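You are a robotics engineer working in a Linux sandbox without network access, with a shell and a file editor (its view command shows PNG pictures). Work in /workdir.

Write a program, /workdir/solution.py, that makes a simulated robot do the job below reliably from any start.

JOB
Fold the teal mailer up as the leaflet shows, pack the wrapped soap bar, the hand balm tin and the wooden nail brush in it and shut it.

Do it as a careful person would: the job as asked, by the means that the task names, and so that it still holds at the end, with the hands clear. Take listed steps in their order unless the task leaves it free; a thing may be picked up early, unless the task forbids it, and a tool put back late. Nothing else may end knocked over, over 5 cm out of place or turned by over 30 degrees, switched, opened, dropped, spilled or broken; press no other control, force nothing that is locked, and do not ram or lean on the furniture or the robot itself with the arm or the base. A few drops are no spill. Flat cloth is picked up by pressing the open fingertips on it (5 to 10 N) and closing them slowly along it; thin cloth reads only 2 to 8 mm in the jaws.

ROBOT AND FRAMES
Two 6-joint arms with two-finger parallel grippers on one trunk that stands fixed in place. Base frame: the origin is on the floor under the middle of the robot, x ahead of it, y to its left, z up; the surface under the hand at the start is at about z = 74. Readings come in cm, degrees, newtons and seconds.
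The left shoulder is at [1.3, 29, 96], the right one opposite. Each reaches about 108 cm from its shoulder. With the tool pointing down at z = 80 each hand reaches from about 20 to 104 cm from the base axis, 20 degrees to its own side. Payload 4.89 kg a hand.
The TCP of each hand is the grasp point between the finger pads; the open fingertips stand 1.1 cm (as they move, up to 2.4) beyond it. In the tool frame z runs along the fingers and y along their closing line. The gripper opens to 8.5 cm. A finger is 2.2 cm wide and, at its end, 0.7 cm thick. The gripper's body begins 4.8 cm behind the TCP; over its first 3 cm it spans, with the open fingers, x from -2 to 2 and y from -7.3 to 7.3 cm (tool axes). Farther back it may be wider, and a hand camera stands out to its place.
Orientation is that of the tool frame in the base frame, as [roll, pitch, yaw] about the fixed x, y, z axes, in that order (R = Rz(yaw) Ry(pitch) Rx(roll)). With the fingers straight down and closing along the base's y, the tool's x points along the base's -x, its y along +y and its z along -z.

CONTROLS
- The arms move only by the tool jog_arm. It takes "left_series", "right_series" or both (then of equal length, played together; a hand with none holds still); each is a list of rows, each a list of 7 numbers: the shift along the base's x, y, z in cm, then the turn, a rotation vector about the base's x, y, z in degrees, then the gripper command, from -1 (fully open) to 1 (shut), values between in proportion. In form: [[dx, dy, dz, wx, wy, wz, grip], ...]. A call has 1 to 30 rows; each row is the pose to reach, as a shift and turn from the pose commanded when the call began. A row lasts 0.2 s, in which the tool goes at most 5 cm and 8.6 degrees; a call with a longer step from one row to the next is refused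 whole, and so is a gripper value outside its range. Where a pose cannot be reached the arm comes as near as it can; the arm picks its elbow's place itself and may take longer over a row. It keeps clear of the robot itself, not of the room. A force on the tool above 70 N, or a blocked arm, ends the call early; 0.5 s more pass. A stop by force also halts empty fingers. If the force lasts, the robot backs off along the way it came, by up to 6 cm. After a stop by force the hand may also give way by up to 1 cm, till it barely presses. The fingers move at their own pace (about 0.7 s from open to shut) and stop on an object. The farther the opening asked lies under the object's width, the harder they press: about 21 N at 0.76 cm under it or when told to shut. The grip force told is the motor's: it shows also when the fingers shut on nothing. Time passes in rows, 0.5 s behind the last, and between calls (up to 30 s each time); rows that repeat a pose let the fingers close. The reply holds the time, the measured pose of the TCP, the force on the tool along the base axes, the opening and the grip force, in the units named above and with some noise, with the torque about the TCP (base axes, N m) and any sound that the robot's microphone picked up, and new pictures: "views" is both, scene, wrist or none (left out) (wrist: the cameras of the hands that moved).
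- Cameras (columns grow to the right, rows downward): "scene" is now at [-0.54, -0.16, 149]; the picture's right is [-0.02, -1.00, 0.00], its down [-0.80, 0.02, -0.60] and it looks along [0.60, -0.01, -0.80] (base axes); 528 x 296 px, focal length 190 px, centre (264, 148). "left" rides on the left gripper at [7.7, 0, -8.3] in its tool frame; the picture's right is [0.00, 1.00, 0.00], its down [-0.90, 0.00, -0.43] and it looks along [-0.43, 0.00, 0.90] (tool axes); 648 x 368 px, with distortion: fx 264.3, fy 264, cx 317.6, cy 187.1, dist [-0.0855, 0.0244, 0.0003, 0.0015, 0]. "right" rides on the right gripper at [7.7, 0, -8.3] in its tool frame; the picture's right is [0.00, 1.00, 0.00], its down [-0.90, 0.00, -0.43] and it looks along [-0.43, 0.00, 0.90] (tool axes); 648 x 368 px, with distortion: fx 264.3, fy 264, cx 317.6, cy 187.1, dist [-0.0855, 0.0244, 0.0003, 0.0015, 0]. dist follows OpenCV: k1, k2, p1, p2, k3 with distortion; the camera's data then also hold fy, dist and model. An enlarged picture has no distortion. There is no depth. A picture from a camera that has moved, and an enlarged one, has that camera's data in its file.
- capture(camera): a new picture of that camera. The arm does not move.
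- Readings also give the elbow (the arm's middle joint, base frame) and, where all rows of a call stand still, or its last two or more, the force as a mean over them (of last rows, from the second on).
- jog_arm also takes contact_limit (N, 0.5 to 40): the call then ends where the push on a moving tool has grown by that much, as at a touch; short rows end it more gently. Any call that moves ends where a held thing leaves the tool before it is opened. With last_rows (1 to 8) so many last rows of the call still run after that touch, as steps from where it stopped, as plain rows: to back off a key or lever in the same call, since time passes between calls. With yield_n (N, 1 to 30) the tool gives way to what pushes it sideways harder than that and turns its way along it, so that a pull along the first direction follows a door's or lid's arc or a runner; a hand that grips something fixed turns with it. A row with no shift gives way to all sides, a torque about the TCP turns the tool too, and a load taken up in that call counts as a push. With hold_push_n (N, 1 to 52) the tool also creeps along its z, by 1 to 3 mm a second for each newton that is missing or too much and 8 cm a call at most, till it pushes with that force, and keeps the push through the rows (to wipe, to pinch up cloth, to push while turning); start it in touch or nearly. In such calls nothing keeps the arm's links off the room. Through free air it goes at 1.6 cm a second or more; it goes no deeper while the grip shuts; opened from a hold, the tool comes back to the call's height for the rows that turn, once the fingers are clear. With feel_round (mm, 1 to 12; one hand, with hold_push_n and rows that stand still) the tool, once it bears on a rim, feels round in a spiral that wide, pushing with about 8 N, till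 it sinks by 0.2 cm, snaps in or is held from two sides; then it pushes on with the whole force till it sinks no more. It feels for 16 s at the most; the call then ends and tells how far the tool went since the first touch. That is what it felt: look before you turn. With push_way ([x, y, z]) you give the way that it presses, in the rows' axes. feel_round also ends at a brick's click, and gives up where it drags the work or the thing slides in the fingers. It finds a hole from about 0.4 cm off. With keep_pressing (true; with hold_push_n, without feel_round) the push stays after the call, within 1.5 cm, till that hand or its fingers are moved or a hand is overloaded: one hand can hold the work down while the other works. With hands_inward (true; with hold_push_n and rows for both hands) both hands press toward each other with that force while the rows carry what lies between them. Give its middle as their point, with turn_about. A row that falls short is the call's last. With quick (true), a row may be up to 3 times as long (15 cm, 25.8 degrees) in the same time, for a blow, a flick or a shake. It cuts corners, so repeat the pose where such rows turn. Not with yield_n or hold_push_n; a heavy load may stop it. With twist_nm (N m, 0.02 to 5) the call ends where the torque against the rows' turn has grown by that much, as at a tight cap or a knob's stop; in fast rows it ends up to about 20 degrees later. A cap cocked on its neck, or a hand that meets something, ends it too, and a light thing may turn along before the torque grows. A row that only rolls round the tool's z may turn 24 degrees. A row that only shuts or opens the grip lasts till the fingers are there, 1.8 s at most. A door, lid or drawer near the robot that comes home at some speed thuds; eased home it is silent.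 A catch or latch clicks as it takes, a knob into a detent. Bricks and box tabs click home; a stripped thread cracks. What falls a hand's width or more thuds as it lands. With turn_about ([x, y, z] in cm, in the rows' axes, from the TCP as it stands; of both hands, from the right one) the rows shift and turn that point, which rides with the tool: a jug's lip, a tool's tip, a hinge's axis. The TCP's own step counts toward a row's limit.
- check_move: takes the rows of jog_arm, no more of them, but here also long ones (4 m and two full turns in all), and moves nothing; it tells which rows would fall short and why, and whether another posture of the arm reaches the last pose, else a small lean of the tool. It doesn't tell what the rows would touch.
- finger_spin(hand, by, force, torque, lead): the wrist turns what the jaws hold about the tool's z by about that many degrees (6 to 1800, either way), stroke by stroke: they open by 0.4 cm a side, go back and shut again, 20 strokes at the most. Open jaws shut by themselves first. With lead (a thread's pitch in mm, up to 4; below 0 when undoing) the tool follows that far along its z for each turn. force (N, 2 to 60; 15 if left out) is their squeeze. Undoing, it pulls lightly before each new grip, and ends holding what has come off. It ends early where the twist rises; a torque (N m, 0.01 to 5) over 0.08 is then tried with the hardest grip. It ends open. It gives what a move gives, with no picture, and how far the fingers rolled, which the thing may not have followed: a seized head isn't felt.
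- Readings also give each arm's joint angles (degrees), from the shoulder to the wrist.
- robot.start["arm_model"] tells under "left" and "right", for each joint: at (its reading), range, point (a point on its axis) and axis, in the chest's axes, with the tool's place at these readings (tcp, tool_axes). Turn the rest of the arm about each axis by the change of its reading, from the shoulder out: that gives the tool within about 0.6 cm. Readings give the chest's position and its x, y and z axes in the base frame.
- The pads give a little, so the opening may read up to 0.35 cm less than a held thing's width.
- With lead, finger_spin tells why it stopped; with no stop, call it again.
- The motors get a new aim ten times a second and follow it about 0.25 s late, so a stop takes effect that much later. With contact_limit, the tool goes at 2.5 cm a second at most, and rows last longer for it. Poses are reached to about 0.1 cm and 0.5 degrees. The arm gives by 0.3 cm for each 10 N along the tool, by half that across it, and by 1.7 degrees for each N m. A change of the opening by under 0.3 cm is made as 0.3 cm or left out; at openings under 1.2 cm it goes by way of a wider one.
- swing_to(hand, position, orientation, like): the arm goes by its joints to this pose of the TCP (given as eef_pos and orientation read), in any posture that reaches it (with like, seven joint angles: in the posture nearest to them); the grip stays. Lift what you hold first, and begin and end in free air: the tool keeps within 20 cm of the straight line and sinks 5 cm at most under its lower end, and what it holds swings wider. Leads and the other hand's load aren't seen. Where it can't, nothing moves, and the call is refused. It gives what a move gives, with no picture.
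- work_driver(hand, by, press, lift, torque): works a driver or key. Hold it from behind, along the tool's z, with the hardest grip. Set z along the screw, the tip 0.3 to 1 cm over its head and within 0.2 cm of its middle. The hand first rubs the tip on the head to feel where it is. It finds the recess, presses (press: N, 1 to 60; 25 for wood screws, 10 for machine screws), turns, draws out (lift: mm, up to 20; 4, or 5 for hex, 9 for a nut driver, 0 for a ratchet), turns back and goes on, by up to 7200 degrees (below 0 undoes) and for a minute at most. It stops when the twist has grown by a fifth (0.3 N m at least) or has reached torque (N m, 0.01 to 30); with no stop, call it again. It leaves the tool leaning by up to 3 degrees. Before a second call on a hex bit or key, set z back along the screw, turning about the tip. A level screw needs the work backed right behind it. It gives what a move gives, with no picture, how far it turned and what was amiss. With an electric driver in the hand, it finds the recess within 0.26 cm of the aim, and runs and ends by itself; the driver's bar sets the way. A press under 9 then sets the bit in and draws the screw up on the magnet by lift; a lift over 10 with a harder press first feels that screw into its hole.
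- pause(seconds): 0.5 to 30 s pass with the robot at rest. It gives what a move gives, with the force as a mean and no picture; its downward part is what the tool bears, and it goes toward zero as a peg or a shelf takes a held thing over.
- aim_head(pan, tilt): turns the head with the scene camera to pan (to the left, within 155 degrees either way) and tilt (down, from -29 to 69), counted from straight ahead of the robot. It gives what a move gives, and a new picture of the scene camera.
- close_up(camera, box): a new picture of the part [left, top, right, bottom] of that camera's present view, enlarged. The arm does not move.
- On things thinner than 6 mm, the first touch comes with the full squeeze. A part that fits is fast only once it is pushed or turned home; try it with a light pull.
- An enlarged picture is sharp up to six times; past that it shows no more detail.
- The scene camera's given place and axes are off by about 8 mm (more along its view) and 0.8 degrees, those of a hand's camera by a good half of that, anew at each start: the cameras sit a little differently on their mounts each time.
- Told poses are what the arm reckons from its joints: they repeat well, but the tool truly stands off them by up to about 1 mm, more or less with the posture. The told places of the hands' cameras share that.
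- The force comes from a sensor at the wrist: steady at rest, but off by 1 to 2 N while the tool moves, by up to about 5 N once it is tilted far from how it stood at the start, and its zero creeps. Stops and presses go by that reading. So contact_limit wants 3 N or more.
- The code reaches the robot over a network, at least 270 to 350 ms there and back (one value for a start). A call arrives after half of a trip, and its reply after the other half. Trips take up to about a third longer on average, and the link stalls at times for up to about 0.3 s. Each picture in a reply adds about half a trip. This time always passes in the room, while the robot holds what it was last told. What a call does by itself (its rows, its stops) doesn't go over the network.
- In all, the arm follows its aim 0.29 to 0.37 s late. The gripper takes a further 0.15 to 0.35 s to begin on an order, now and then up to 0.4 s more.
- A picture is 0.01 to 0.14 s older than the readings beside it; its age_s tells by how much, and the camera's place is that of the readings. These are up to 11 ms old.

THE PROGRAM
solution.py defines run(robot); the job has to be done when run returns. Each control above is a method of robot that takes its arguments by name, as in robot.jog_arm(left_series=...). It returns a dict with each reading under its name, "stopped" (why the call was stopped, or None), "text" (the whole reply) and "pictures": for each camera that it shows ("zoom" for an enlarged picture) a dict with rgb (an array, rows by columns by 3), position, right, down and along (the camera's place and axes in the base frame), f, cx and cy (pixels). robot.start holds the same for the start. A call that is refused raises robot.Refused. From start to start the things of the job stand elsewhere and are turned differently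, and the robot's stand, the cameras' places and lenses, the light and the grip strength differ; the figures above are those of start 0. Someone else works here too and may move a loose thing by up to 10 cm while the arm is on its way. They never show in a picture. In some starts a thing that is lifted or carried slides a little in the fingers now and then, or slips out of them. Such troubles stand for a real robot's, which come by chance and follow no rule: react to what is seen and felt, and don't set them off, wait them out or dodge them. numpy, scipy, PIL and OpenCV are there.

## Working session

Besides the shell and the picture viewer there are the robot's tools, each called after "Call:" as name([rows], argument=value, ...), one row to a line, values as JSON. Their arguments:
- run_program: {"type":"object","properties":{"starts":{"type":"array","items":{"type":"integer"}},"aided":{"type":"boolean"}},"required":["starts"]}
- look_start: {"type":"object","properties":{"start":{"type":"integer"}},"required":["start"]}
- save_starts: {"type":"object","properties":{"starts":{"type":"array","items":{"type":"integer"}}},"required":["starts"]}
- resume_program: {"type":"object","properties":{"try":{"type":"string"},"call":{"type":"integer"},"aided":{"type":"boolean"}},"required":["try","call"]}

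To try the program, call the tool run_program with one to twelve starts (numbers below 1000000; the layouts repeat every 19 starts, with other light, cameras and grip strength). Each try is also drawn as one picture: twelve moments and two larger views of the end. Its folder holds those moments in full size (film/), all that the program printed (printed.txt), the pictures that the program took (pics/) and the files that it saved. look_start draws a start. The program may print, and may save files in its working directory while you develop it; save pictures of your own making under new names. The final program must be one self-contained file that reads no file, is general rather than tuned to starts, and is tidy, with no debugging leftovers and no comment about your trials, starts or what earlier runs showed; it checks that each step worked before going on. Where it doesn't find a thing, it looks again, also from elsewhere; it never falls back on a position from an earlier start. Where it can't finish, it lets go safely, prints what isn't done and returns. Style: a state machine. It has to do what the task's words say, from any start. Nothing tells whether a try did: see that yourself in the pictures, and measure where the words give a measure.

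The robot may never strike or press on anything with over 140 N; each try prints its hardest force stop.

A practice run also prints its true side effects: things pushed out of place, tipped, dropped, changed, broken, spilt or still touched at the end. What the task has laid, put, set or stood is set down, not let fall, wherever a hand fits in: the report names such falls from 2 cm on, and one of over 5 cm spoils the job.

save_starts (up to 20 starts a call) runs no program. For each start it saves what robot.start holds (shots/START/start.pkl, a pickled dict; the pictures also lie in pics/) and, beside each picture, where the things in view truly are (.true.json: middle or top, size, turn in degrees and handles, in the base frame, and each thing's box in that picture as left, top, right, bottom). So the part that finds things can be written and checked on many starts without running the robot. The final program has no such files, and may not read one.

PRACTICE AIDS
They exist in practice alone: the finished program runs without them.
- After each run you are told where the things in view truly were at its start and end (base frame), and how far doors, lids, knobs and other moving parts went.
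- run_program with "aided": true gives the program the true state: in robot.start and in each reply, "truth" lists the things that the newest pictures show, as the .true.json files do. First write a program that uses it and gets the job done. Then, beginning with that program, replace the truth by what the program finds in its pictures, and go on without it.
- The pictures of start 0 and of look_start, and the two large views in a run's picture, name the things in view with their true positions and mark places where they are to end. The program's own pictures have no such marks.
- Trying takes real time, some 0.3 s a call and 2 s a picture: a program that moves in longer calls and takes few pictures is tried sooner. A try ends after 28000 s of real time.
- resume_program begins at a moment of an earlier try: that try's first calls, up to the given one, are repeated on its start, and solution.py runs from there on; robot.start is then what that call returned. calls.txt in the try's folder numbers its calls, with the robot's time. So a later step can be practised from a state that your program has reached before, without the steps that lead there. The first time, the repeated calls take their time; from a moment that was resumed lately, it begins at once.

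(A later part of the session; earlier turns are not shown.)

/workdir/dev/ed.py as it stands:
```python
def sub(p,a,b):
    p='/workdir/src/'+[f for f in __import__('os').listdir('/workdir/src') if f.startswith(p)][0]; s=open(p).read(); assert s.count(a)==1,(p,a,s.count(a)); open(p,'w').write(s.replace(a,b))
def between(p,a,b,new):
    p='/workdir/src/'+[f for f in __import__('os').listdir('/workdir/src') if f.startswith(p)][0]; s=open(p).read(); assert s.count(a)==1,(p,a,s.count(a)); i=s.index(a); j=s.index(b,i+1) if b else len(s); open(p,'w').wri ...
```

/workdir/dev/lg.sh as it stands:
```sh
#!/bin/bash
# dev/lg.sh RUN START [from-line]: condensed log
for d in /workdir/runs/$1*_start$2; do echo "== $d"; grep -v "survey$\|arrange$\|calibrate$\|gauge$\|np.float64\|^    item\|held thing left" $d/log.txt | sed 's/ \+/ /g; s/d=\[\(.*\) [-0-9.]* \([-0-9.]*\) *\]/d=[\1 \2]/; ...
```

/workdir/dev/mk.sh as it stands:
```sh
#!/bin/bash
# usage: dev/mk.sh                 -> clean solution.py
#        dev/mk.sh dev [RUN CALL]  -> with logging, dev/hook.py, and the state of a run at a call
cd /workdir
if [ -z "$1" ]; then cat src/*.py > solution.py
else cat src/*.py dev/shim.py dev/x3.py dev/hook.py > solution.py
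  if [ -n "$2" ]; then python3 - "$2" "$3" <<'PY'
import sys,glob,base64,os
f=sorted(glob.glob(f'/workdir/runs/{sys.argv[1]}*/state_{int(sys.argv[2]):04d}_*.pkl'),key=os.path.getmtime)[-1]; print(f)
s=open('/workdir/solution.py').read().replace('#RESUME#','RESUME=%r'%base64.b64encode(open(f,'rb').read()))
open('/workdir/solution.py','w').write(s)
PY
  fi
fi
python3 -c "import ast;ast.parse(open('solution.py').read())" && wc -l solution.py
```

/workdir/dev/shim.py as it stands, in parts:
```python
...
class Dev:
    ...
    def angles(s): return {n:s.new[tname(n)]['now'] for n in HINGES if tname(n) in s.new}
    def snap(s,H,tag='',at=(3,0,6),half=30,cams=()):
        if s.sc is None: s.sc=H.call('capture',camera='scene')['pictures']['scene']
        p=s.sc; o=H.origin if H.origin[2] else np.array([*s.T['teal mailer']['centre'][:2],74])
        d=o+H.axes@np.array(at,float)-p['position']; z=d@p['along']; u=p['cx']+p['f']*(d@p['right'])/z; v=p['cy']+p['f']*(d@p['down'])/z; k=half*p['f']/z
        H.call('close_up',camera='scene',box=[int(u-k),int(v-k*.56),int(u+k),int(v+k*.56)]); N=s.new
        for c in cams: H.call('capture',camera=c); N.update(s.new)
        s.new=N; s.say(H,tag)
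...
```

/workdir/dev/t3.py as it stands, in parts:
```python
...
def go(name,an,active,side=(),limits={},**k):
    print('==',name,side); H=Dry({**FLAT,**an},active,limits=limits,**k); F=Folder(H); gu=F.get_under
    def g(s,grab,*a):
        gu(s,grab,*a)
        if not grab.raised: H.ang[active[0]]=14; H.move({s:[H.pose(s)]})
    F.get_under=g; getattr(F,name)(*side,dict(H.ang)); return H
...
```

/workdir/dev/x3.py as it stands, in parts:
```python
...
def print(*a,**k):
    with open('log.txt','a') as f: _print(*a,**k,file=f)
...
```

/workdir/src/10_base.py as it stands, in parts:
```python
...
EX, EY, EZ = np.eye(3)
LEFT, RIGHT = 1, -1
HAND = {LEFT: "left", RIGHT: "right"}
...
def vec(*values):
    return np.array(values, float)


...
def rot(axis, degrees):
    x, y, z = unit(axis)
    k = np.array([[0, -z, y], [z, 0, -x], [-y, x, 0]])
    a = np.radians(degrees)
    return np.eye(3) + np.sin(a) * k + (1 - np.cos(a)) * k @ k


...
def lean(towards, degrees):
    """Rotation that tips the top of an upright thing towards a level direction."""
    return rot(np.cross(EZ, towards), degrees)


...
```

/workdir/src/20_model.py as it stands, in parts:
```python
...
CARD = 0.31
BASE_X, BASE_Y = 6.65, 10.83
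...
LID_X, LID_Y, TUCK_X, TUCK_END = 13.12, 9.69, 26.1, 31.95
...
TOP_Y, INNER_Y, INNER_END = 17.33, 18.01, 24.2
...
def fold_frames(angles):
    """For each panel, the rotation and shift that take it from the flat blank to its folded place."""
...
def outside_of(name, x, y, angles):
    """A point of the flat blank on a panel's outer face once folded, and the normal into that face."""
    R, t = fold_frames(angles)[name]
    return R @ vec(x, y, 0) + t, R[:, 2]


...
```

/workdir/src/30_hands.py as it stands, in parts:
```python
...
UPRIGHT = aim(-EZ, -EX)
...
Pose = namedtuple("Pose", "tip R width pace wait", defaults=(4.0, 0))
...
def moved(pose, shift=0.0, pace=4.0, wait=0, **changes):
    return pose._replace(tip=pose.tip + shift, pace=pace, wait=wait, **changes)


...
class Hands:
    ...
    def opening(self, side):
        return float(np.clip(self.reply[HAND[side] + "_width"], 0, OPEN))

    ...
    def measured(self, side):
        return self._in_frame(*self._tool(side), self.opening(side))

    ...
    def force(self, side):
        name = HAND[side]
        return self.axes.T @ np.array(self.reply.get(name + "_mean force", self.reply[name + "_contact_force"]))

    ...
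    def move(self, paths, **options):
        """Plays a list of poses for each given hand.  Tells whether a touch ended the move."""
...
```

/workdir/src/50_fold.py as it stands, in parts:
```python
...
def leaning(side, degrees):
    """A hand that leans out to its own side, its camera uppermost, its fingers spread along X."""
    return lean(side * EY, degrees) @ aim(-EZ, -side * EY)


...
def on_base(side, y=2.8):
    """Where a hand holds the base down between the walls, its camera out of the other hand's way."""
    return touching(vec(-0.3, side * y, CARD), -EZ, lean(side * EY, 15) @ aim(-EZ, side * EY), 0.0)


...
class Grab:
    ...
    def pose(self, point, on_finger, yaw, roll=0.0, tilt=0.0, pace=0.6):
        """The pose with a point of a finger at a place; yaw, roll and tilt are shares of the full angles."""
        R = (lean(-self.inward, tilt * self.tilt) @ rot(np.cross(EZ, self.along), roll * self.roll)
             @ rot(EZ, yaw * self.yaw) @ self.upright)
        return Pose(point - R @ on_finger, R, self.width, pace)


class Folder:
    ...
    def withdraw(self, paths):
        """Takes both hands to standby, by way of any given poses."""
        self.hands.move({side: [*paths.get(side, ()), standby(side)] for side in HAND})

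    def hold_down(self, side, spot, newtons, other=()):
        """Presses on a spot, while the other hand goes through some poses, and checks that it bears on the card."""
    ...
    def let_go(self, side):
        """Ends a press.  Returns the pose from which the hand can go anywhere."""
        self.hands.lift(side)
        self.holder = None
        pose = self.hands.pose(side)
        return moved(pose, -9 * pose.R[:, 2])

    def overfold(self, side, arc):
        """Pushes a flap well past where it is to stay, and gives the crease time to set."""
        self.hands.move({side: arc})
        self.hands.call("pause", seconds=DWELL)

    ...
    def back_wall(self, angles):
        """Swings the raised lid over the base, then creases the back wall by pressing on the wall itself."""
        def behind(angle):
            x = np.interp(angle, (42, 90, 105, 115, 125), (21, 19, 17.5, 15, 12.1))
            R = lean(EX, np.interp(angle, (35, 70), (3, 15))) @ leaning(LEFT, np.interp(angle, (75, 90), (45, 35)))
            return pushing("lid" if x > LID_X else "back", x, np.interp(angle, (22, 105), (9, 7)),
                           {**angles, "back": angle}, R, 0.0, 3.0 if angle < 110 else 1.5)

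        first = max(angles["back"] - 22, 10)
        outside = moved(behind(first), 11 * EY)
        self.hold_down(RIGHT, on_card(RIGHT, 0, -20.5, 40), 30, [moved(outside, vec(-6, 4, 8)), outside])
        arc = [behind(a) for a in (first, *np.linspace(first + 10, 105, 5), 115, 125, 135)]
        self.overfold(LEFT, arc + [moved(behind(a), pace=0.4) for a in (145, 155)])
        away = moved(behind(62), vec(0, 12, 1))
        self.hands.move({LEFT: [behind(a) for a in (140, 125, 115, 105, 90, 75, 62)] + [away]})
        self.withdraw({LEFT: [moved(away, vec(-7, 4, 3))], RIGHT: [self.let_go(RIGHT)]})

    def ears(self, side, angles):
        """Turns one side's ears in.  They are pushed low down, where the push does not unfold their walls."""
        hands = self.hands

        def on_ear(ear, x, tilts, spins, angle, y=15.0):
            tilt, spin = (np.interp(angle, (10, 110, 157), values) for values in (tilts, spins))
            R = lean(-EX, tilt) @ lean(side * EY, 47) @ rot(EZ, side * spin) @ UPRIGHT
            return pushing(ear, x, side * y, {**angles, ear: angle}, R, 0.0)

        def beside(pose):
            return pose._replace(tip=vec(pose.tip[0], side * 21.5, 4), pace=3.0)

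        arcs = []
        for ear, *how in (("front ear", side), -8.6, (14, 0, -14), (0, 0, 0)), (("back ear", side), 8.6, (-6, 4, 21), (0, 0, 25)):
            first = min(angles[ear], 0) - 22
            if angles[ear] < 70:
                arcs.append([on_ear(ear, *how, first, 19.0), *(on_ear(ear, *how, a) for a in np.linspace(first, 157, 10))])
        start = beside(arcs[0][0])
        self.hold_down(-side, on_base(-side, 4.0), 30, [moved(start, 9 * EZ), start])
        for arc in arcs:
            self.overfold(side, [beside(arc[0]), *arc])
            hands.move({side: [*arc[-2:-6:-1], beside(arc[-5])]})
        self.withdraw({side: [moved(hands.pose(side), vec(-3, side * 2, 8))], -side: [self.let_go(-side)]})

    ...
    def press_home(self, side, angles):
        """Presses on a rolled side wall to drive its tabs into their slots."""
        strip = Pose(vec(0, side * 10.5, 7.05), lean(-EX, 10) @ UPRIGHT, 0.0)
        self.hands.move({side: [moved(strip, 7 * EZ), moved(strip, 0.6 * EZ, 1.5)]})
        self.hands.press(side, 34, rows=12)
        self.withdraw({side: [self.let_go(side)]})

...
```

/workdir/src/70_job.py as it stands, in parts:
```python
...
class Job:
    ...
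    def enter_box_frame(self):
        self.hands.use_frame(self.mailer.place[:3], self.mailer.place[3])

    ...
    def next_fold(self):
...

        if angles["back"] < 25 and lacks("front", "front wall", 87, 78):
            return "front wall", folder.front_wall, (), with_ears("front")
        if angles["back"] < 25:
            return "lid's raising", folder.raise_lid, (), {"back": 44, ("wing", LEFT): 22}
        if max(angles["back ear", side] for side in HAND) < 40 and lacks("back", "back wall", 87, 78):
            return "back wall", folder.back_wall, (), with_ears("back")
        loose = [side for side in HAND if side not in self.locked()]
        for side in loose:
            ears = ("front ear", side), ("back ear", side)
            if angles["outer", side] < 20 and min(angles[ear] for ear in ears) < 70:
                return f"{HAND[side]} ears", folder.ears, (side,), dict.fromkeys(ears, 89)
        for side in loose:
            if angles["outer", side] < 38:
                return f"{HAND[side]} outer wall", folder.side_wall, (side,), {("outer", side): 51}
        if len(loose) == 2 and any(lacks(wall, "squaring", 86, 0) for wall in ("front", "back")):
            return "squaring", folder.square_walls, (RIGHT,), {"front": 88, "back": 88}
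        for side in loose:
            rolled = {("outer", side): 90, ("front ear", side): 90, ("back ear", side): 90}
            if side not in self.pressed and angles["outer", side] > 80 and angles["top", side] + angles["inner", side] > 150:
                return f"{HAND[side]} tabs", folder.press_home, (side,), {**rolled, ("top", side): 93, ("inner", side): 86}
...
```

```bash
cd /workdir; for s in 12 1 5; do W=260 dev/lg.sh 059 $s | tail -12; done; ls runs/059_start12/state_* | tail -3; ls runs/059_start1/state_* | tail -1;  ls runs/059_start5/state_* | tail -1
```

```text
 |  [54.05 4.03 74. 3.15] d=[0.85 1.03 0.15] None |  [53.35 3.02 73.95 2.82] d=[ 0.15 0.02 -0. -0.18] [-0.28 0.9 0.17 0.17 0.74 0.11] [-0.49 0.56 0.95 0.39 -0.56 0.46] [-0.16 0.61 0.09 0.14 -0.41] | putting the soap bar aside | putting the nail brush aside |  
[44 t=84] folding: front wall |  [53.61 3.12 73.95 1.94] d=[ 0.11 0.02 -0.06] front=87 fearL=-20 fearR=-20 
[60 t=130] folding: lid's raising |  [53.91 2.94 73.95 -0.08] d=[ 0.21 0.04 -0.08] front=87 back=29 lid=0(7!) fearL=-20 wingL=25(23) fearR=-20 
[75 t=176] folding: back wall |  [53.76 2.95 73.95 0.31] d=[ 0.16 0.05 0.31] front=87 back=82(147!) tuck=4(-0) fearL=-20 bearL=-9 wingL=26(23) fearR=-20 bearR=-9 
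[87 t=217] folding: back wall |  [53.76 2.96 73.95 0.32] d=[ 0.16 0.06 0.32] front=87 back=87(148!) tuck=3(-0) fearL=-19 bearL=-12 wingL=26(23) innerL=-3(0) fearR=-20 bearR=-12 
[99 t=257] folding: left ears |  [53.76 2.97 73.95 0.36] d=[ 0.16 0.07 -0.64] front=84 back=81 tuck=4(-0) fearL=92(89) bearL=93(90) wingL=26(23) innerL=-4(0) fearR=-20 bearR=-12 
[114 t=306] folding: right ears |  [53.79 2.96 73.95 0.38] d=[ 0.09 0.06 0.38] front=83 back=78 tuck=4(-0) fearL=93(89) bearL=93(90) wingL=26(23) innerL=-4(0) fearR=92(90) bearR=95(91) 
[129 t=356] folding: left outer wall |  [53.78 2.94 73.95 0.52] d=[ 0.08 0.04 0.52] front=83 back=78 tuck=4(-0) fearL=93(89) bearL=93(90) wingL=26(23) outerL=51 fearR=92(90) bearR=95(91) 
[145 t=404] folding: right outer wall |  [53.8 2.98 73.95 0.46] d=[ 0.1 0.08 0.46] front=83 back=78 tuck=4(-0) fearL=94(89) bearL=94(90) wingL=26(23) outerL=51 fearR=92(90) bearR=95(91) outerR=50 topR=3(1) 
[161 t=452] folding: squaring |  [54.12 3.02 73.95 0.8 ] d=[ 0.12 0.12 -0. ] front=88 back=85(87) tuck=3(-0) fearL=95(89) bearL=95(90) wingL=26(23) outerL=51 fearR=91(90) bearR=95(91) outerR=50 
[172 t=479] 

 |  [65.84 5.77 74. -5.07] d=[-0.46 0.07 1.93] None |  [66.25 5.63 73.99 -6.97] d=[-0.05 -0.07 0.04 0.03] [-0.58 1.12 -0.31 0.75 0.42 1.67] [0.53 0.24 0.55 0.42 0.55 0.15] [ 0.2 0.66 0.58 0.57 0.09] | putting the soap bar aside | sliding the blank |  [63.28 5.
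[45 t=82] folding: front wall |  [63.6 5.72 73.99 -3.45] d=[-0.1 -0.08 -0.45] front=86 fearL=-13 fearR=-13 
[61 t=128] folding: lid's raising |  [63.82 5.58 73.99 -5.3 ] d=[-0.08 -0.02 0.04 ] front=85 back=29 lid=-1(7!) fearL=-13 wingL=22 fearR=-13 bearR=-3(0) 
[76 t=172] folding: back wall |  [63.12 5.63 73.99 -3.33] d=[-0.08 0.03 -0.33] front=85 back=80(144!) tuck=4(0) fearL=-13 wingL=24(22) fearR=-13 
[88 t=211] folding: back wall |  [63.09 5.63 73.99 -3.33] d=[-0.11 0.03 -0.33] front=85 back=86(148!) tuck=4(0) fearL=-13 bearL=-11 wingL=24(22) innerL=-3(0) fearR=-13 bearR=-11 
[100 t=250] folding: left ears |  [63.18 5.66 73.99 -3.27] d=[-0.02 0.06 -0.27] front=83 back=81 tuck=5(0) fearL=97(91) bearL=91(88) wingL=24(22) fearR=-13 bearR=-11 
[115 t=299] folding: right ears |  [63.19 5.67 73.99 -3.28] d=[-0.11 0.07 -0.28] front=81 back=78 tuck=4(0) fearL=98(91!) bearL=91(88) wingL=25(22) innerL=-5(0) fearR=96(91) bearR=93(90) 
[130 t=346] folding: left outer wall |  [63.22 5.67 73.99 -3.24] d=[-0.08 0.07 -0.24] front=81 back=78(79) tuck=4(0) fearL=99(91!) bearL=92(88) wingL=25(22) outerL=51 topL=4(1) fearR=95(90) bearR=93(90) 
[146 t=392] folding: right outer wall |  [63.29 5.73 73.99 -3.21] d=[-0.11 0.03 -0.21] front=81 back=78 tuck=4(0) fearL=100(91!) bearL=93(88) wingL=25(22) outerL=51 topL=4(1) fearR=95(91) bearR=94(90) outerR=50 topR=4(1) 
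[162 t=438] folding: squaring |  [63.75 5.79 73.99 -2.89] d=[-0.15 0.09 0.11] front=87 back=85(86) tuck=3(0) fearL=100(91!) bearL=94(88) wingL=25(22) outerL=50 fearR=95(89!) bearR=94(90) outerR=50 topR=4(1) 
[173 t=465] 

 |  [ 67.36 -4.43 74. -110.71] d=[0.76 1.47 0.29] None |  [ 66.59 -5.79 74. -110.62] d=[-0.01 0.11 0.05 0.38] [ 0.35 0.93 -1.06 0.19 0.54 -0.23] [ 0.28 0.12 0.94 -0.18 0.82 -0.01] [ 0.14 0.08 -0.1 0.15 0.15] | putting the soap bar aside | sliding the blank | s
[71 t=164] folding: front wall |  [53.23 2.99 74. -4.53] d=[ 0.03 -0.01 0.47] front=88 fearL=-24 fearR=-24 
[87 t=210] folding: lid's raising |  [53.49 2.84 74. -6.28] d=[-0.01 0.04 0.72] front=88 back=30 lid=-0(7!) fearL=-24 wingL=23 fearR=-24 bearR=-4(0) 
[102 t=257] folding: back wall |  [53.33 2.89 74. -5.85] d=[ 0.03 -0.01 0.15] front=88 back=82(147!) tuck=4(0) fearL=-24 bearL=-10 wingL=24 fearR=-24 bearR=-9 
[114 t=296] folding: back wall |  [53.32 2.9 74. -5.9 ] d=[ 0.02 -0. 0.05 ] front=88 back=87(148!) fearL=-23 bearL=-13 wingL=24 fearR=-23 bearR=-12 
[126 t=334] folding: left ears |  [53.37 2.91 74. -5.83] d=[0.07 0.01 0.17] front=85 back=81 tuck=4(0) fearL=93(90) bearL=92(90) wingL=25(23) fearR=-24 bearR=-12 
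[141 t=382] folding: right ears |  [53.39 2.92 74. -5.93] d=[-0.01 0.02 0.07] front=84 back=79 tuck=3(0) fearL=94(90) bearL=93(90) wingL=25(23) fearR=92 bearR=92(90) 
[156 t=431] folding: left outer wall |  [53.42 2.93 74. -5.81] d=[0.02 0.03 0.19] front=85 back=79 tuck=3(0) fearL=95(90) bearL=93(90) wingL=25(23) outerL=50 fearR=91 bearR=93(90) 
[172 t=477] folding: right outer wall |  [53.43 2.98 74. -5.93] d=[0.03 0.08 0.07] front=84 back=79 tuck=3(0) fearL=96(90!) bearL=94(90) wingL=25(23) outerL=50 fearR=91 bearR=93(90) outerR=50 topR=4(1) 
[188 t=524] folding: squaring |  [53.48 2.98 74. -5.83] d=[-0.02 0.08 0.17] front=90 back=86 fearL=97(90!) bearL=94(90) wingL=25(23) outerL=50 fearR=90 bearR=94(90) outerR=49 topR=4(1) 
[199 t=552] 

runs/059_start12/state_0161_fold.pkl
runs/059_start12/state_0168_inspect.pkl
runs/059_start12/state_0172_fold.pkl
runs/059_start1/state_0173_fold.pkl
runs/059_start5/state_0199_fold.pkl
```

```bash
cd /workdir && for s in 12 1 5; do echo == $s; grep -n "pause" runs/059_start$s/moves.txt | cut -c1-200; done
```

```text
== 12
39:53 pause t=117 seconds | L (50.6 5.3 79.2) F(-12 -2 12) w0.00 | R (57.0 2.3 76.8) F(2 -6 35) w0.00  front=150 fearL=-41 fearR=-41
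60:80 pause t=201 seconds | L (56.9 10.5 79.4) F(4 -2 12) w0.00 | R (53.9 -18.3 76.7) F(-5 -0 30) w0.00  back=147 bearL=-25 bearR=-25
69:92 pause t=241 seconds | L (56.7 10.5 79.4) F(6 1 10) w0.00 | R (53.9 -18.3 76.7) F(-6 -3 30) w0.00  back=148 bearL=-28 bearR=-28
78:104 pause t=281 seconds | L (50.3 11.5 77.2) F(1 -0 -2) w0.00 | R (53.5 -0.7 76.8) F(-7 -2 30) w0.00  
81:107 pause t=293 seconds | L (56.9 11.1 77.2) F(-1 -0 1) w0.00 | R (53.5 -0.7 76.8) F(-5 -2 29) w0.00  
90:119 pause t=329 seconds | L (53.4 6.6 76.8) F(-6 1 30) w0.00 | R (50.3 -5.5 77.4) F(2 -2 -3) w0.00  front=83
93:122 pause t=343 seconds | L (53.4 6.6 76.8) F(-6 1 30) w0.00 | R (57.3 -5.1 77.6) F(1 0 -1) w0.00  
106:138 pause t=390 seconds | L (52.2 15.2 83.7) F(1 3 4) w1.97 | R (53.5 0.6 76.8) F(-7 -4 32) w0.00  
119:154 pause t=438 seconds | L (53.5 5.3 76.8) F(-6 2 34) w0.00 | R (52.4 -9.4 83.7) F(2 -4 1) w2.03  
== 1
36:54 pause t=114 seconds | L (60.7 8.3 79.3) F(-11 3 8) w0.00 | R (66.8 4.6 76.7) F(2 -3 34) w0.00  front=147 fearL=-28 fearR=-28
57:81 pause t=196 seconds | L (67.4 12.7 79.5) F(4 -3 12) w0.00 | R (61.9 -15.6 76.7) F(-6 -2 29) w0.00  back=144 bearL=-16 bearR=-16
66:93 pause t=234 seconds | L (66.6 13.0 79.5) F(5 -3 14) w0.00 | R (61.9 -15.6 76.7) F(-6 0 29) w0.00  back=148 bearL=-28 bearR=-28
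75:105 pause t=273 seconds | L (60.0 14.3 77.4) F(1 -2 0) w0.00 | R (62.6 2.1 76.8) F(-7 -4 30) w0.00  
78:108 pause t=285 seconds | L (66.7 13.6 77.4) F(-0 -0 -0) w0.00 | R (62.6 2.1 76.8) F(-7 -3 30) w0.00  
87:120 pause t=321 seconds | L (63.2 9.2 76.8) F(-7 1 30) w0.00 | R (59.1 -2.7 77.3) F(-0 -2 3) w0.00  
90:123 pause t=333 seconds | L (63.2 9.2 76.8) F(-6 1 30) w0.00 | R (66.1 -2.7 77.5) F(-2 -2 3) w0.00  
103:139 pause t=379 seconds | L (62.5 17.9 83.6) F(-0 2 4) w1.96 | R (62.8 3.4 76.7) F(-8 -4 33) w0.00  
116:155 pause t=425 seconds | L (63.0 8.0 76.8) F(-7 3 33) w0.00 | R (61.0 -6.5 83.6) F(-2 -4 8) w2.00  
== 5
58:80 pause t=197 seconds | L (50.5 5.5 79.1) F(-8 1 9) w0.00 | R (56.6 1.8 76.8) F(1 -5 36) w0.00  front=152 fearL=-48 fearR=-48
79:107 pause t=281 seconds | L (57.2 10.0 79.5) F(4 -0 14) w0.00 | R (51.2 -18.2 76.7) F(-2 0 29) w0.00  back=147 bearL=-25 bearR=-25
88:119 pause t=320 seconds | L (57.0 10.1 79.5) F(4 -0 12) w0.00 | R (51.2 -18.2 76.7) F(-3 -1 30) w0.00  back=148 bearL=-29 bearR=-29
97:131 pause t=356 seconds | L (50.7 11.7 77.2) F(0 1 0) w0.00 | R (52.7 -0.6 76.8) F(-6 -3 29) w0.00  
100:134 pause t=369 seconds | L (57.3 10.7 77.3) F(-1 2 1) w0.00 | R (52.7 -0.6 76.8) F(-5 -3 29) w0.00  
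109:146 pause t=406 seconds | L (53.4 6.4 76.8) F(-7 2 31) w0.00 | R (48.9 -5.2 77.3) F(2 -3 0) w0.00  
112:149 pause t=418 seconds | L (53.4 6.4 76.8) F(-6 2 30) w0.00 | R (55.8 -5.6 77.5) F(0 -2 -1) w0.00  back=80
125:165 pause t=464 seconds | L (53.2 15.3 83.6) F(1 4 4) w2.01 | R (52.8 0.6 76.8) F(-7 -4 33) w0.00  
138:181 pause t=509 seconds | L (53.3 5.3 76.8) F(-8 3 32) w0.00 | R (50.7 -9.2 83.6) F(2 -6 4) w2.04  fearR=109 bearR=102
```

```bash
cd /workdir && python3 - <<'E'
import sys; sys.path.insert(0,'dev')
from ed import *
sub('50','for a in (145, 155)])','for a in (146, 159)])')
E
cat > dev/hook.py <<'E'
def hook(job,D,state):
    H=job.hands; F=job.folder; job.enter_box_frame(); F.withdraw({})
    def say(tag,side):
        A=D.angles(); p=H.measured(side)
        print(D.n,tag,'o/t/i',*['%.0f'%A.get((n,side),np.nan) for n in('outer','top','inner')],'f/b',*['%.0f'%A.get(n,np.nan) for n in('front','back')],'ears',*['%.0f'%A.get((n,side),np.nan) for n in('front ear','back ear')],'tip',p.tip,'F',H.force(side).round(0),'w%.2f'%H.opening(side),'g%.0f'%H.reply[HAND[side]+'_grasp_force'])
    for side in (LEFT,RIGHT):
        hinges = [(name, side) for name in ("outer", "top", "inner")]
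        def rolling(state, down, tilt, width=None, pace=0.5, wait=0):
            R = lean(side * EY, tilt) @ lean(-EX, 10) @ UPRIGHT
            across = R[:, 1] * np.sign(R[1, 1]) * side
            point, _ = outside_of(hinges[2], -0.5, side * (INNER_Y + down), dict(zip(hinges, state)))
            if width is None:
                width = (BASE_Y + 0.15 - abs(point[1])) / abs(across[1])
            return Pose(point + across * width / 2, R, width, pace, wait)
        start = moved(rolling((33, 0, 0), 2.0, 48, 4.5), vec(0, side * 1.0, 0), 2.0)
        F.hold_down(-side, on_base(-side), 24, [moved(start, vec(0, side * 7, 8)), moved(start, vec(0, side * 7, 0.5))])
        H.move({side:[start]+[rolling(s,1.2,48,4.5,1.5) for s in((50,0,0),(65,0,0),(80,0,0),(90,5,5))]}); D.snap(H,'',at=(0,side*8,6),half=16); say('up',side)
        for st,r,tilt,w in (((90,25,8),1.4,48,4.0),((90,48,12),1.7,48,3.5),((90,68,18),2.2,46,None),((90,78,26),3.2,36,None),((90,84,36),4.2,22,None),((90,88,48),5.0,10,None),((90,90,60),5.5,2,None),((90,90,70),5.7,0,None),((90,84,84),5.5,0,None)):
            H.move({side:[rolling(st,r,tilt,w,0.7)]}); say(f'{st} r{r}',side)
        pinch = rolling((90, 72, 106), 5.3, 0, 1.15, 0.25, 1)
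        H.move({side:[pinch]}); say('pinch',side)
        H.move({side:[moved(pinch,wait=4,width=0.3)]}); say('hard',side)
        for k in (1,2,3):
            H.move({side:[moved(pinch,0.3*k*EZ,0.2,wait=1,width=0.3)]}); say(f'up{k}',side)
            if H.opening(side)<1.1: break
        D.snap(H,'',at=(0,side*8,6),half=16)
        p=H.pose(side)
        H.move({side:[moved(p,wait=4,width=1.15)]}); say('relax',side)
        H.move({side:[moved(p,-0.8*EZ,0.2,3,width=1.15)]}); say('down',side)
        H.move({side: [moved(pinch, 0.0, 0.3, 3, width=6.0)]}); say('open',side)
        H.move({side: [moved(pinch, 9 * EZ, 2.0, width=6.0)]})
        F.withdraw({side: [moved(pinch, 14 * EZ, width=6.0)], -side: [F.let_go(-side)]}); D.snap(H,'',at=(0,side*8,6),half=16); say('free',side)
        A=D.angles()
        if A['outer',side]<80: return None
        F.press_home(side,{}); D.snap(H,'',at=(0,side*8,6),half=16); say('home',side)
    return None
E
dev/mk.sh dev 059_start12 172
```

```text
/workdir/runs/059_start12/state_0172_fold.pkl
1806 solution.py
```

Call:
resume_program(try="059_start12", call=172, aided=true)

```text
start 12: the program ran to its end; ended at 550 s after 28 calls; force stops 0; side effects: none; picture: runs/060_start12/film.png
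truly, at the start (base frame, cm): teal mailer middle [53.2, 3.0, 74.1], turned -87.0 degrees; wrapped soap bar middle [43.5, 34.6, 75.0], turned -22.0 degrees; teal mailer inside top [53.6, 3.0, 74.3], turned -87.0 degrees; hand balm tin middle [64.5, -27.9, 74.9], turned 95.0 degrees; wooden nail brush middle [45.6, -28.2, 75.0], turned -145.0 degrees; teal mailer left inner wall middle [52.1, 24.2, 74.1], turned to 0.0 degrees (shut 90.0, open 0.0); teal mailer left wall top middle [52.2, 20.7, 74.1], turned to 0.0 degrees (shut 90.0, open 0.0); teal mailer left back ear middle [62.2, 17.0, 74.1], turned to 0.0 degrees (shut 90.0, open 0.0); teal mailer left outer wall middle [52.4, 17.1, 74.1], turned to 0.0 degrees (shut 90.0, open 0.0); teal mailer left lid wing middle [72.3, 16.2, 74.1], turned to 0.0 degrees (shut 90.0, open 0.0); teal mailer left front ear middle [42.7, 16.0, 74.1], turned to -0.0 degrees (shut 90.0, open 0.0); teal mailer right inner wall middle [54.3, -18.2, 74.1], turned to 0.0 degrees (shut 90.0, open 0.0); leaflet middle [87.0, -32.5, 87.3], turned -94.0 degrees; teal mailer right wall top middle [54.1, -14.7, 74.1], turned to 0.0 degrees (shut 90.0, open 0.0); teal mailer back wall middle [63.1, 3.5, 74.1], turned to -0.0 degrees (shut 90.0, open 0.0); teal mailer right outer wall middle [53.9, -11.1, 74.1], turned to 0.0 degrees (shut 90.0, open 0.0)
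truly, at the end (base frame, cm): teal mailer middle [54.1, 3.0, 74.1], turned -89.0 degrees; wrapped soap bar middle [41.5, 37.7, 75.0], turned -22.0 degrees; teal mailer inside top [54.5, 3.0, 74.3], turned -89.0 degrees; hand balm tin middle [64.5, -27.9, 74.9], turned 95.0 degrees; wooden nail brush middle [43.0, -31.8, 75.0], turned -146.0 degrees; teal mailer right inner wall middle [54.4, -14.4, 82.2], turned to 1.3 degrees (shut 90.0, open 0.0); teal mailer left inner wall middle [53.9, 14.8, 82.5], turned to 59.7 degrees (shut 90.0, open 0.0); teal mailer right wall top middle [54.3, -12.3, 79.4], turned to 1.3 degrees (shut 90.0, open 0.0); teal mailer left wall top middle [53.9, 17.2, 80.1], turned to 20.5 degrees (shut 90.0, open 0.0); teal mailer left lid wing middle [61.9, 14.2, 87.4], turned to 56.2 degrees (shut 90.0, open 0.0); teal mailer right lid wing middle [64.3, -9.0, 86.9], turned to -1.4 degrees (shut 90.0, open 0.0); teal mailer right outer wall middle [54.3, -10.0, 76.6], turned to 49.7 degrees (shut 90.0, open 0.0); teal mailer left outer wall middle [53.9, 15.5, 77.0], turned to 59.1 degrees (shut 90.0, open 0.0); teal mailer right front ear middle [50.4, -7.6, 77.4], turned to 89.9 degrees (shut 90.0, open 0.0); teal mailer left front ear middle [50.1, 13.5, 77.4], turned to 89.2 degrees (shut 90.0, open 0.0); teal mailer left back ear middle [58.5, 13.6, 77.9], turned to 88.5 degrees (shut 90.0, open 0.0)
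truly, parts that move: teal mailer left inner wall turns from 90 (shut) to 0 (open) degrees: 0 at the start, -3.4 to 96.3 on the way, 59.7 at the end; teal mailer left wall top turns from 90 (shut) to 0 (open) degrees: 0 at the start, -0.7 to 40.4 on the way, 20.5 at the end; teal mailer left back ear turns from 90 (shut) to 0 (open) degrees: 0 at the start, -28 to 155.6 on the way, 88.5 at the end; teal mailer left outer wall turns from 90 (shut) to 0 (open) degrees: 0 at the start, 0 to 92.4 on the way, 59.1 at the end; teal mailer left lid wing turns from 90 (shut) to 0 (open) degrees: 0 at the start, 0 to 117.9 on the way, 56.2 at the end; teal mailer left front ear turns from 90 (shut) to 0 (open) degrees: -0 at the start, -40.9 to 153.1 on the way, 89.2 at the end; teal mailer right inner wall turns from 90 (shut) to 0 (open) degrees: 0 at the start, 0 to 9.3 on the way, 1.3 at the end; teal mailer right wall top turns from 90 (shut) to 0 (open) degrees: 0 at the start, -0.4 to 13.2 on the way, 1.3 at the end
```

```bash
cd /workdir; cat runs/060_start12/log.txt | cut -c1-200; ls runs/060_start12/pics; cat dev/mont.py
```

```text
[178 t=496]  L(-0.5 12.3 7.1) F(-1 5 2) w4.5 R(-0.2 -1.7 0.5) F(-6 -4 24) w0.0       front=88 back=72 fearL=90 bearL=90 wingL=78 outerL=90 innerL=-3 fearR=90 bearR=91 outerR=50 [54.1, 2.9, 74.1] -89.0
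178 up o/t/i 90 -1 -3 f/b 88 72 ears 90 90 tip [-0.5  12.34  7.08] F [-1.  5.  2.] w4.55 g0
179 (90, 25, 8) r1.4 o/t/i 90 3 -1 f/b 88 72 ears 90 90 tip [-0.46 11.41  7.25] F [1. 5. 3.] w4.15 g1
180 (90, 48, 12) r1.7 o/t/i 90 9 4 f/b 87 72 ears 93 91 tip [-0.46 10.3   7.05] F [-0.  6.  4.] w3.71 g0
181 (90, 68, 18) r2.2 o/t/i 91 17 10 f/b 87 72 ears 114 94 tip [-0.42  9.75  6.09] F [-1.  6.  8.] w4.67 g2
182 (90, 78, 26) r3.2 o/t/i 91 40 10 f/b 87 71 ears 108 97 tip [-0.41  9.34  5.02] F [ 0. 10.  4.] w5.16 g7
183 (90, 84, 36) r4.2 o/t/i 92 38 37 f/b 87 71 ears 131 98 tip [-0.37  9.09  4.36] F [ 1. 12.  9.] w5.28 g6
184 (90, 88, 48) r5.0 o/t/i 92 28 67 f/b 87 71 ears 139 97 tip [-0.33  9.18  3.65] F [ 0. 16. 18.] w4.93 g7
185 (90, 90, 60) r5.5 o/t/i 92 16 90 f/b 87 71 ears 129 94 tip [-0.33  9.43  3.32] F [-2. 17. 30.] w4.47 g9
186 (90, 90, 70) r5.7 o/t/i 91 15 93 f/b 87 72 ears 122 93 tip [-0.34  9.54  3.29] F [-4. 10. 41.] w4.32 g12
187 (90, 84, 84) r5.5 o/t/i 89 18 93 f/b 87 72 ears 90 90 tip [-0.34  9.77  3.26] F [-2.  2. 39.] w4.12 g13
188 pinch o/t/i 89 21 91 f/b 87 73 ears 90 89 tip [-0.32  9.83  3.26] F [ -1. -13.  32.] w4.15 g14
189 hard o/t/i 88 26 92 f/b 87 75 ears 89 89 tip [-0.32  9.87  3.17] F [ -0. -13.  30.] w4.21 g15
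190 up1 o/t/i 88 26 93 f/b 87 75 ears 89 89 tip [-0.33  9.88  3.16] F [  1. -14.  22.] w4.21 g15
191 up2 o/t/i 88 26 92 f/b 87 75 ears 89 89 tip [-0.33  9.92  3.18] F [  2. -14.  16.] w4.15 g15
192 up3 o/t/i 87 26 88 f/b 87 76 ears 89 89 tip [-0.35 10.02  3.26] F [ 3. -9. 10.] w4.12 g14
[193 t=528]  L(-0.3 10.0 3.3) F(3 -9 10) w4.1 R(-0.2 -1.7 0.5) F(-4 -2 24) w0.0       back=76 bearL=89 wingL=62 outerL=87 topL=26 innerL=88 [54.1, 3.0, 74.1] -89.0 0
194 relax o/t/i 86 24 91 f/b 87 76 ears 89 88 tip [-0.35 10.19  3.3 ] F [ 1. -7. 14.] w4.00 g18
195 down o/t/i 86 24 93 f/b 87 77 ears 89 88 tip [-0.33 10.17  3.28] F [-3. -3. 32.] w4.03 g17
196 open o/t/i 89 35 96 f/b 87 78 ears 90 89 tip [-0.49 10.29  2.18] F [-1. -4. 10.] w6.61 g4
[200 t=549]        wingL=56 outerL=59 topL=20 innerL=60 wingR=-1 topR=1 innerR=1 [54.1, 3.0, 74.1] -89.0 0
200 free o/t/i 59 20 60 f/b nan nan ears 89 88 tip [-5.95 27.01 20.01] F [ 0. -0. -0.] w0.00 g30
212_zoom.json
212_zoom.png
217_scene.json
217_scene.png
218_zoom.json
218_zoom.png
234_zoom.json
234_zoom.png
241_zoom.json
241_zoom.png
import sys,glob,os
from PIL import Image,ImageDraw
run=sorted(glob.glob('/workdir/runs/*'),key=os.path.getmtime)[-1] if sys.argv[1]=='last' else glob.glob('/workdir/runs/'+sys.argv[1]+'*')[0]
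pat=sys.argv[2] if len(sys.argv)>2 else 'zoom'
fs=[f for f in sorted(glob.glob(run+'/pics/*.png')) if any(p in os.path.basename(f) for p in pat.split(','))]
if len(sys.argv)>3: fs=eval('fs['+sys.argv[3]+']')
cols=int(sys.argv[4]) if len(sys.argv)>4 else 3
sc=float(sys.argv[5]) if len(sys.argv)>5 else 1
w,h=int(528*sc),int(296*sc)
M=Image.new('RGB',(w*cols,h*((len(fs)+cols-1)//cols)))
for i,f in enumerate(fs):
    im=Image.open(f).convert('RGB').resize((w,h),Image.LANCZOS).point(lambda v:255*(v/255)**0.7); ImageDraw.Draw(im).text((3,3),os.path.basename(f),fill='yellow'); M.paste(im,(i%cols*w,i//cols*h))
M.save('/workdir/dev/m.png'); print(run,len(fs))
```

```bash
cd /workdir && python3 dev/mont.py last zoom 0:4 2 1.2; cat runs/060_start12/moves.txt | head -9 | cut -c1-220
```

```text
/workdir/runs/060_start12 4
173 jog_arm t=485  | L*(47.8 29.9 96.4) F(0 -0 0) w0.00 | R*(48.5 -24.0 96.4) F(-1 -1 0) w0.00  fearL=89 wingL=23 outerL=50 topL=1 innerL=1 fearR=90 bearR=91 wingR=-2 outerR=50 topR=1 innerR=1
174 jog_arm t=489  | L*(52.8 32.7 79.3) F(0 0 0) w4.47 | R*(54.0 0.7 77.1) F(0 -1 -2) w0.00  front=88 back=87 lid=-1 bearL=90
175 jog_arm t=492 hold_push_n keep_pressing push_way | L (52.8 32.7 79.3) F(-0 -0 0) w4.47 | R*(54.0 0.7 76.8) F(-5 -3 19) w0.00  
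176 jog_arm t=496  | L*(53.0 16.9 82.5) F(-1 5 2) w4.55 | R (54.0 0.7 76.8) F(-6 -4 24) w0.00  back=72 wingL=78 outerL=90 topL=-1 innerL=-3
179 jog_arm t=499  | L*(53.1 16.1 82.7) F(0 5 3) w4.15 | R (54.0 0.7 76.8) F(-6 -4 24) w0.00  wingL=85 topL=3 innerL=-1
180 jog_arm t=501  | L*(53.1 15.0 82.5) F(-0 6 4) w3.71 | R (54.0 0.7 76.8) F(-6 -4 24) w0.00  fearL=93 bearL=91 wingL=100 topL=9 innerL=4
181 jog_arm t=504  | L*(53.2 14.3 81.5) F(-1 6 8) w4.67 | R (54.0 0.7 76.8) F(-6 -4 24) w0.00  fearL=114 bearL=94 wingL=118 topL=17 innerL=10
182 jog_arm t=506  | L*(53.2 13.6 80.6) F(0 10 4) w5.16 | R (54.0 0.7 76.8) F(-6 -4 24) w0.00  back=71 fearL=108 bearL=97 wingL=62 topL=40
183 jog_arm t=508  | L*(53.2 12.8 80.2) F(0 12 9) w5.28 | R (54.0 0.7 76.8) F(-5 -4 24) w0.00  fearL=131 bearL=98 outerL=92 topL=38 innerL=37
```

View /workdir/dev/m.png

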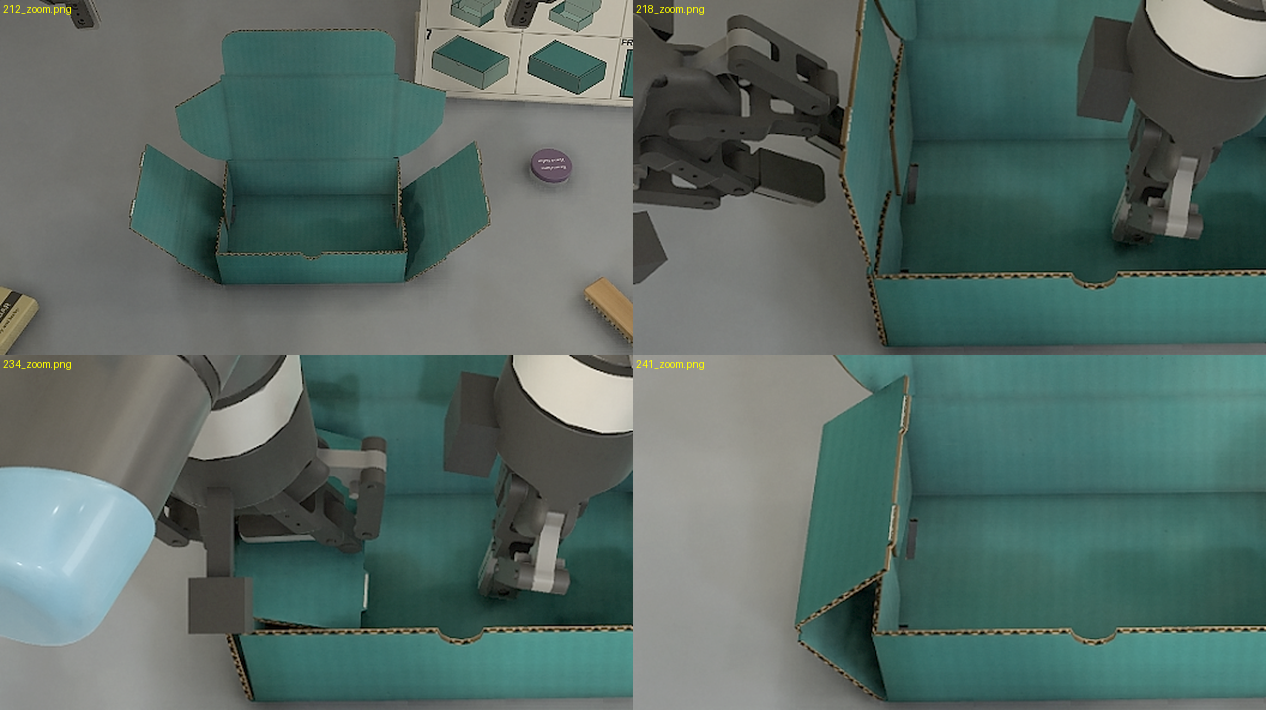

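```bash
cd /workdir
python3 - <<'E'
import sys; sys.path.insert(0,'dev')
from ed import *
sub('50','''    def ears(self, side, angles):''','''    def straighten_wing(self, side, angles):
        """Takes a bent wing loosely between the fingers and turns it back, out of the side wall's way."""
        hands = self.hands
        wing = "wing", side

        def fork(angle, width, out=0.0, pace=1.0, wait=0):
            R, t = fold_frames({**angles, wing: angle})[wing]
            middle = R @ vec(21.0, side * (LID_Y + 2.0 + out), CARD / 2) + t
            return Pose(middle, R @ rot(EY, 90) @ leaning(side, 55), width, pace, wait)

        bent = angles[wing]
        outside = fork(bent, 5.0, 7.0, 4.0)
        self.hold_down(-side, on_base(-side, 4.0), 24, [moved(outside, vec(-6, side * 4, 4)), outside])
        hands.move({side: [fork(bent, 5.0, pace=2.0), fork(bent, 0.6, wait=4)]})
        self.overfold(side, [fork(a, 0.6) for a in np.linspace(bent, -20, 6)])
        hands.move({side: [fork(-4, 0.6), fork(-4, 4.0, wait=3), fork(-4, 4.0, 8.0, 2.5)]})
        self.withdraw({-side: [self.let_go(-side)]})

    def ears(self, side, angles):''')
sub('70','''        for side in loose:
            ears = ("front ear", side), ("back ear", side)''','''        for side in loose:
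            if angles["wing", side] > 9 and angles["top", side] + angles["inner", side] < 120:
                return f"{HAND[side]} wing's straightening", folder.straighten_wing, (side,), {("wing", side): -3}
        for side in loose:
            ears = ("front ear", side), ("back ear", side)''')
s=open('dev/hook.py').read()
s=s.replace('''    for side in (LEFT,RIGHT):
''','''    F.straighten_wing(LEFT,job.mailer.angles); D.snap(H,'',at=(0,8,10),half=26)
    for side in (LEFT,RIGHT):
''')
open('dev/hook.py','w').write(s)
E
cat dev/t3.py | head -40
python3 - <<'E'
import sys; sys.path.insert(0,'/workdir/dev')
from ld import *
for side in (1,-1):
    R,t=fold_frames({'back':90,('wing',side):0})['wing',side]
    print(R @ rot(EY, 90) @ leaning(side, 55), leaning(side,55))
E
```

```text
from dry import *
def go(name,an,active,side=(),limits={},**k):
    print('==',name,side); H=Dry({**FLAT,**an},active,limits=limits,**k); F=Folder(H); gu=F.get_under
    def g(s,grab,*a):
        gu(s,grab,*a)
        if not grab.raised: H.ang[active[0]]=14; H.move({s:[H.pose(s)]})
    F.get_under=g; getattr(F,name)(*side,dict(H.ang)); return H
if __name__=='__main__':
    an={}
    go('front_wall',an,['front']); go('front_wall',{'front':80},['front'])
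    an={'front':87,('front ear',1):-14,('front ear',-1):-14,('wing',1):22}
    go('raise_lid',{**an,'back':12},['back']); go('back_wall',{**an,'back':44},['back'],limits={'back':148})
```

```bash
cd /workdir/dev && cat > t14.py <<'E'
from t3 import *
an={'front':87,'back':87,('wing',1):24,**{(e,s):-14 for e in('front ear','back ear') for s in(1,-1)}}
go('straighten_wing',an,[('wing',1)],(1,))
an={'front':87,'back':87,('wing',1):24,**{(e,s):89 for e in('front ear','back ear') for s in(1,-1)},('outer',1):50,('outer',-1):50}
go('straighten_wing',an,[('wing',1)],(1,))
E
python3 t14.py 2>&1 | cut -c1-200 | tail -30; cd ..; dev/mk.sh dev 059_start12 172
```

```text
== straighten_wing (1,)
m1 f35 RL R.coupler/lid=1.0 | wingL=24(24) 
m2 f43 L L.spring/wingL=0.3 R.coupler/lid=1.0 L.pad/lid=1.2 | wingL=24(24) 
m3 f54 L L.spring/wingL=0.3 R.coupler/lid=1.0 L.pad/lid=1.2 | wingL=27(52) pad follower backing 
m4 f65 L L.coupler/wingL=1.0 R.coupler/lid=1.0 L.pad/lid=1.2 | wingL=30(58) pad follower backing 
m5 f68 R R.coupler/lid=1.0 | wingL=30(58) 
m6 f101 LR R.coupler/lid=1.2 | wingL=30(58) 
== straighten_wing (1,)
m1 f35 RL R.coupler/lid=1.0 | wingL=24(24) 
m2 f43 L L.spring/wingL=0.3 R.coupler/lid=1.0 L.pad/lid=1.2 | wingL=24(24) 
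m3 f54 L L.spring/wingL=0.3 R.coupler/lid=1.0 L.pad/lid=1.2 | wingL=27(52) pad follower backing 
m4 f65 L L.coupler/wingL=1.0 R.coupler/lid=1.0 L.pad/lid=1.2 | wingL=30(58) pad follower backing 
m5 f68 R R.coupler/lid=1.0 | wingL=30(58) 
m6 f101 LR R.coupler/lid=1.2 | wingL=30(58) 
/workdir/runs/059_start12/state_0172_fold.pkl
1828 solution.py
```

Call:
resume_program(try="059_start12", call=172, aided=true)

```text
start 12: the program ran to its end; ended at 643 s after 71 calls; force stops 0; side effects: none; picture: runs/061_start12/film.png
truly, at the start (base frame, cm): teal mailer middle [53.2, 3.0, 74.1], turned -87.0 degrees; wrapped soap bar middle [43.5, 34.6, 75.0], turned -22.0 degrees; teal mailer inside top [53.6, 3.0, 74.3], turned -87.0 degrees; hand balm tin middle [64.5, -27.9, 74.9], turned 95.0 degrees; wooden nail brush middle [45.6, -28.2, 75.0], turned -145.0 degrees; teal mailer left inner wall middle [52.1, 24.2, 74.1], turned to 0.0 degrees (shut 90.0, open 0.0); teal mailer left wall top middle [52.2, 20.7, 74.1], turned to 0.0 degrees (shut 90.0, open 0.0); teal mailer left back ear middle [62.2, 17.0, 74.1], turned to 0.0 degrees (shut 90.0, open 0.0); teal mailer left outer wall middle [52.4, 17.1, 74.1], turned to 0.0 degrees (shut 90.0, open 0.0); teal mailer left lid wing middle [72.3, 16.2, 74.1], turned to 0.0 degrees (shut 90.0, open 0.0); teal mailer left front ear middle [42.7, 16.0, 74.1], turned to -0.0 degrees (shut 90.0, open 0.0); teal mailer right inner wall middle [54.3, -18.2, 74.1], turned to 0.0 degrees (shut 90.0, open 0.0); leaflet middle [87.0, -32.5, 87.3], turned -94.0 degrees; teal mailer right wall top middle [54.1, -14.7, 74.1], turned to 0.0 degrees (shut 90.0, open 0.0); teal mailer back wall middle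 [63.1, 3.5, 74.1], turned to -0.0 degrees (shut 90.0, open 0.0); teal mailer right outer wall middle [53.9, -11.1, 74.1], turned to 0.0 degrees (shut 90.0, open 0.0)
truly, at the end (base frame, cm): teal mailer middle [54.2, 3.0, 74.1], turned -89.0 degrees; wrapped soap bar middle [41.5, 37.7, 75.0], turned -22.0 degrees; teal mailer inside top [54.6, 3.0, 74.3], turned -89.0 degrees; hand balm tin middle [64.5, -27.9, 74.9], turned 95.0 degrees; wooden nail brush middle [43.0, -31.8, 75.0], turned -146.0 degrees; teal mailer left lid wing middle [60.9, 15.2, 87.3], turned to -2.1 degrees (shut 90.0, open 0.0); teal mailer right lid wing middle [61.2, -9.0, 87.3], turned to -1.4 degrees (shut 90.0, open 0.0); teal mailer left wall top middle [54.0, 13.5, 80.6], turned to 93.1 degrees (shut 90.0, open 0.0); teal mailer right wall top middle [54.3, -7.5, 80.6], turned to 94.5 degrees (shut 90.0, open 0.0); teal mailer right front ear middle [50.6, -7.6, 77.3], turned to 89.6 degrees (shut 90.0, open 0.0); teal mailer left front ear middle [50.3, 13.5, 77.3], turned to 89.6 degrees (shut 90.0, open 0.0); teal mailer left outer wall middle [54.0, 13.9, 77.4], turned to 89.6 degrees (shut 90.0, open 0.0); teal mailer right outer wall middle [54.3, -7.8, 77.4], turned to 89.6 degrees (shut 90.0, open 0.0); teal mailer left inner wall middle [54.0, 13.1, 77.4], turned to 86.2 degrees (shut 90.0, open 0.0); teal mailer right inner wall middle [54.3, -7.1, 77.4], turned to 84.9 degrees (shut 90.0, open 0.0); teal mailer left back ear middle [57.7, 13.6, 77.3], turned to 89.6 degrees (shut 90.0, open 0.0)
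truly, parts that move: teal mailer left inner wall turns from 90 (shut) to 0 (open) degrees: 0 at the start, 0 to 109.1 on the way, 86.2 at the end; teal mailer left wall top turns from 90 (shut) to 0 (open) degrees: 0 at the start, 0 to 99.4 on the way, 93.1 at the end; teal mailer left back ear turns from 90 (shut) to 0 (open) degrees: 0 at the start, 0 to 91.1 on the way, 89.6 at the end; teal mailer left outer wall turns from 90 (shut) to 0 (open) degrees: 0 at the start, 0 to 90.4 on the way, 89.6 at the end; teal mailer left lid wing turns from 90 (shut) to 0 (open) degrees: 0 at the start, -15.2 to 23.4 on the way, -2.1 at the end; teal mailer left front ear turns from 90 (shut) to 0 (open) degrees: -0 at the start, -0 to 90.8 on the way, 89.6 at the end; teal mailer right inner wall turns from 90 (shut) to 0 (open) degrees: 0 at the start, 0 to 98.8 on the way, 84.9 at the end; teal mailer right wall top turns from 90 (shut) to 0 (open) degrees: 0 at the start, 0 to 99.6 on the way, 94.5 at the end
```

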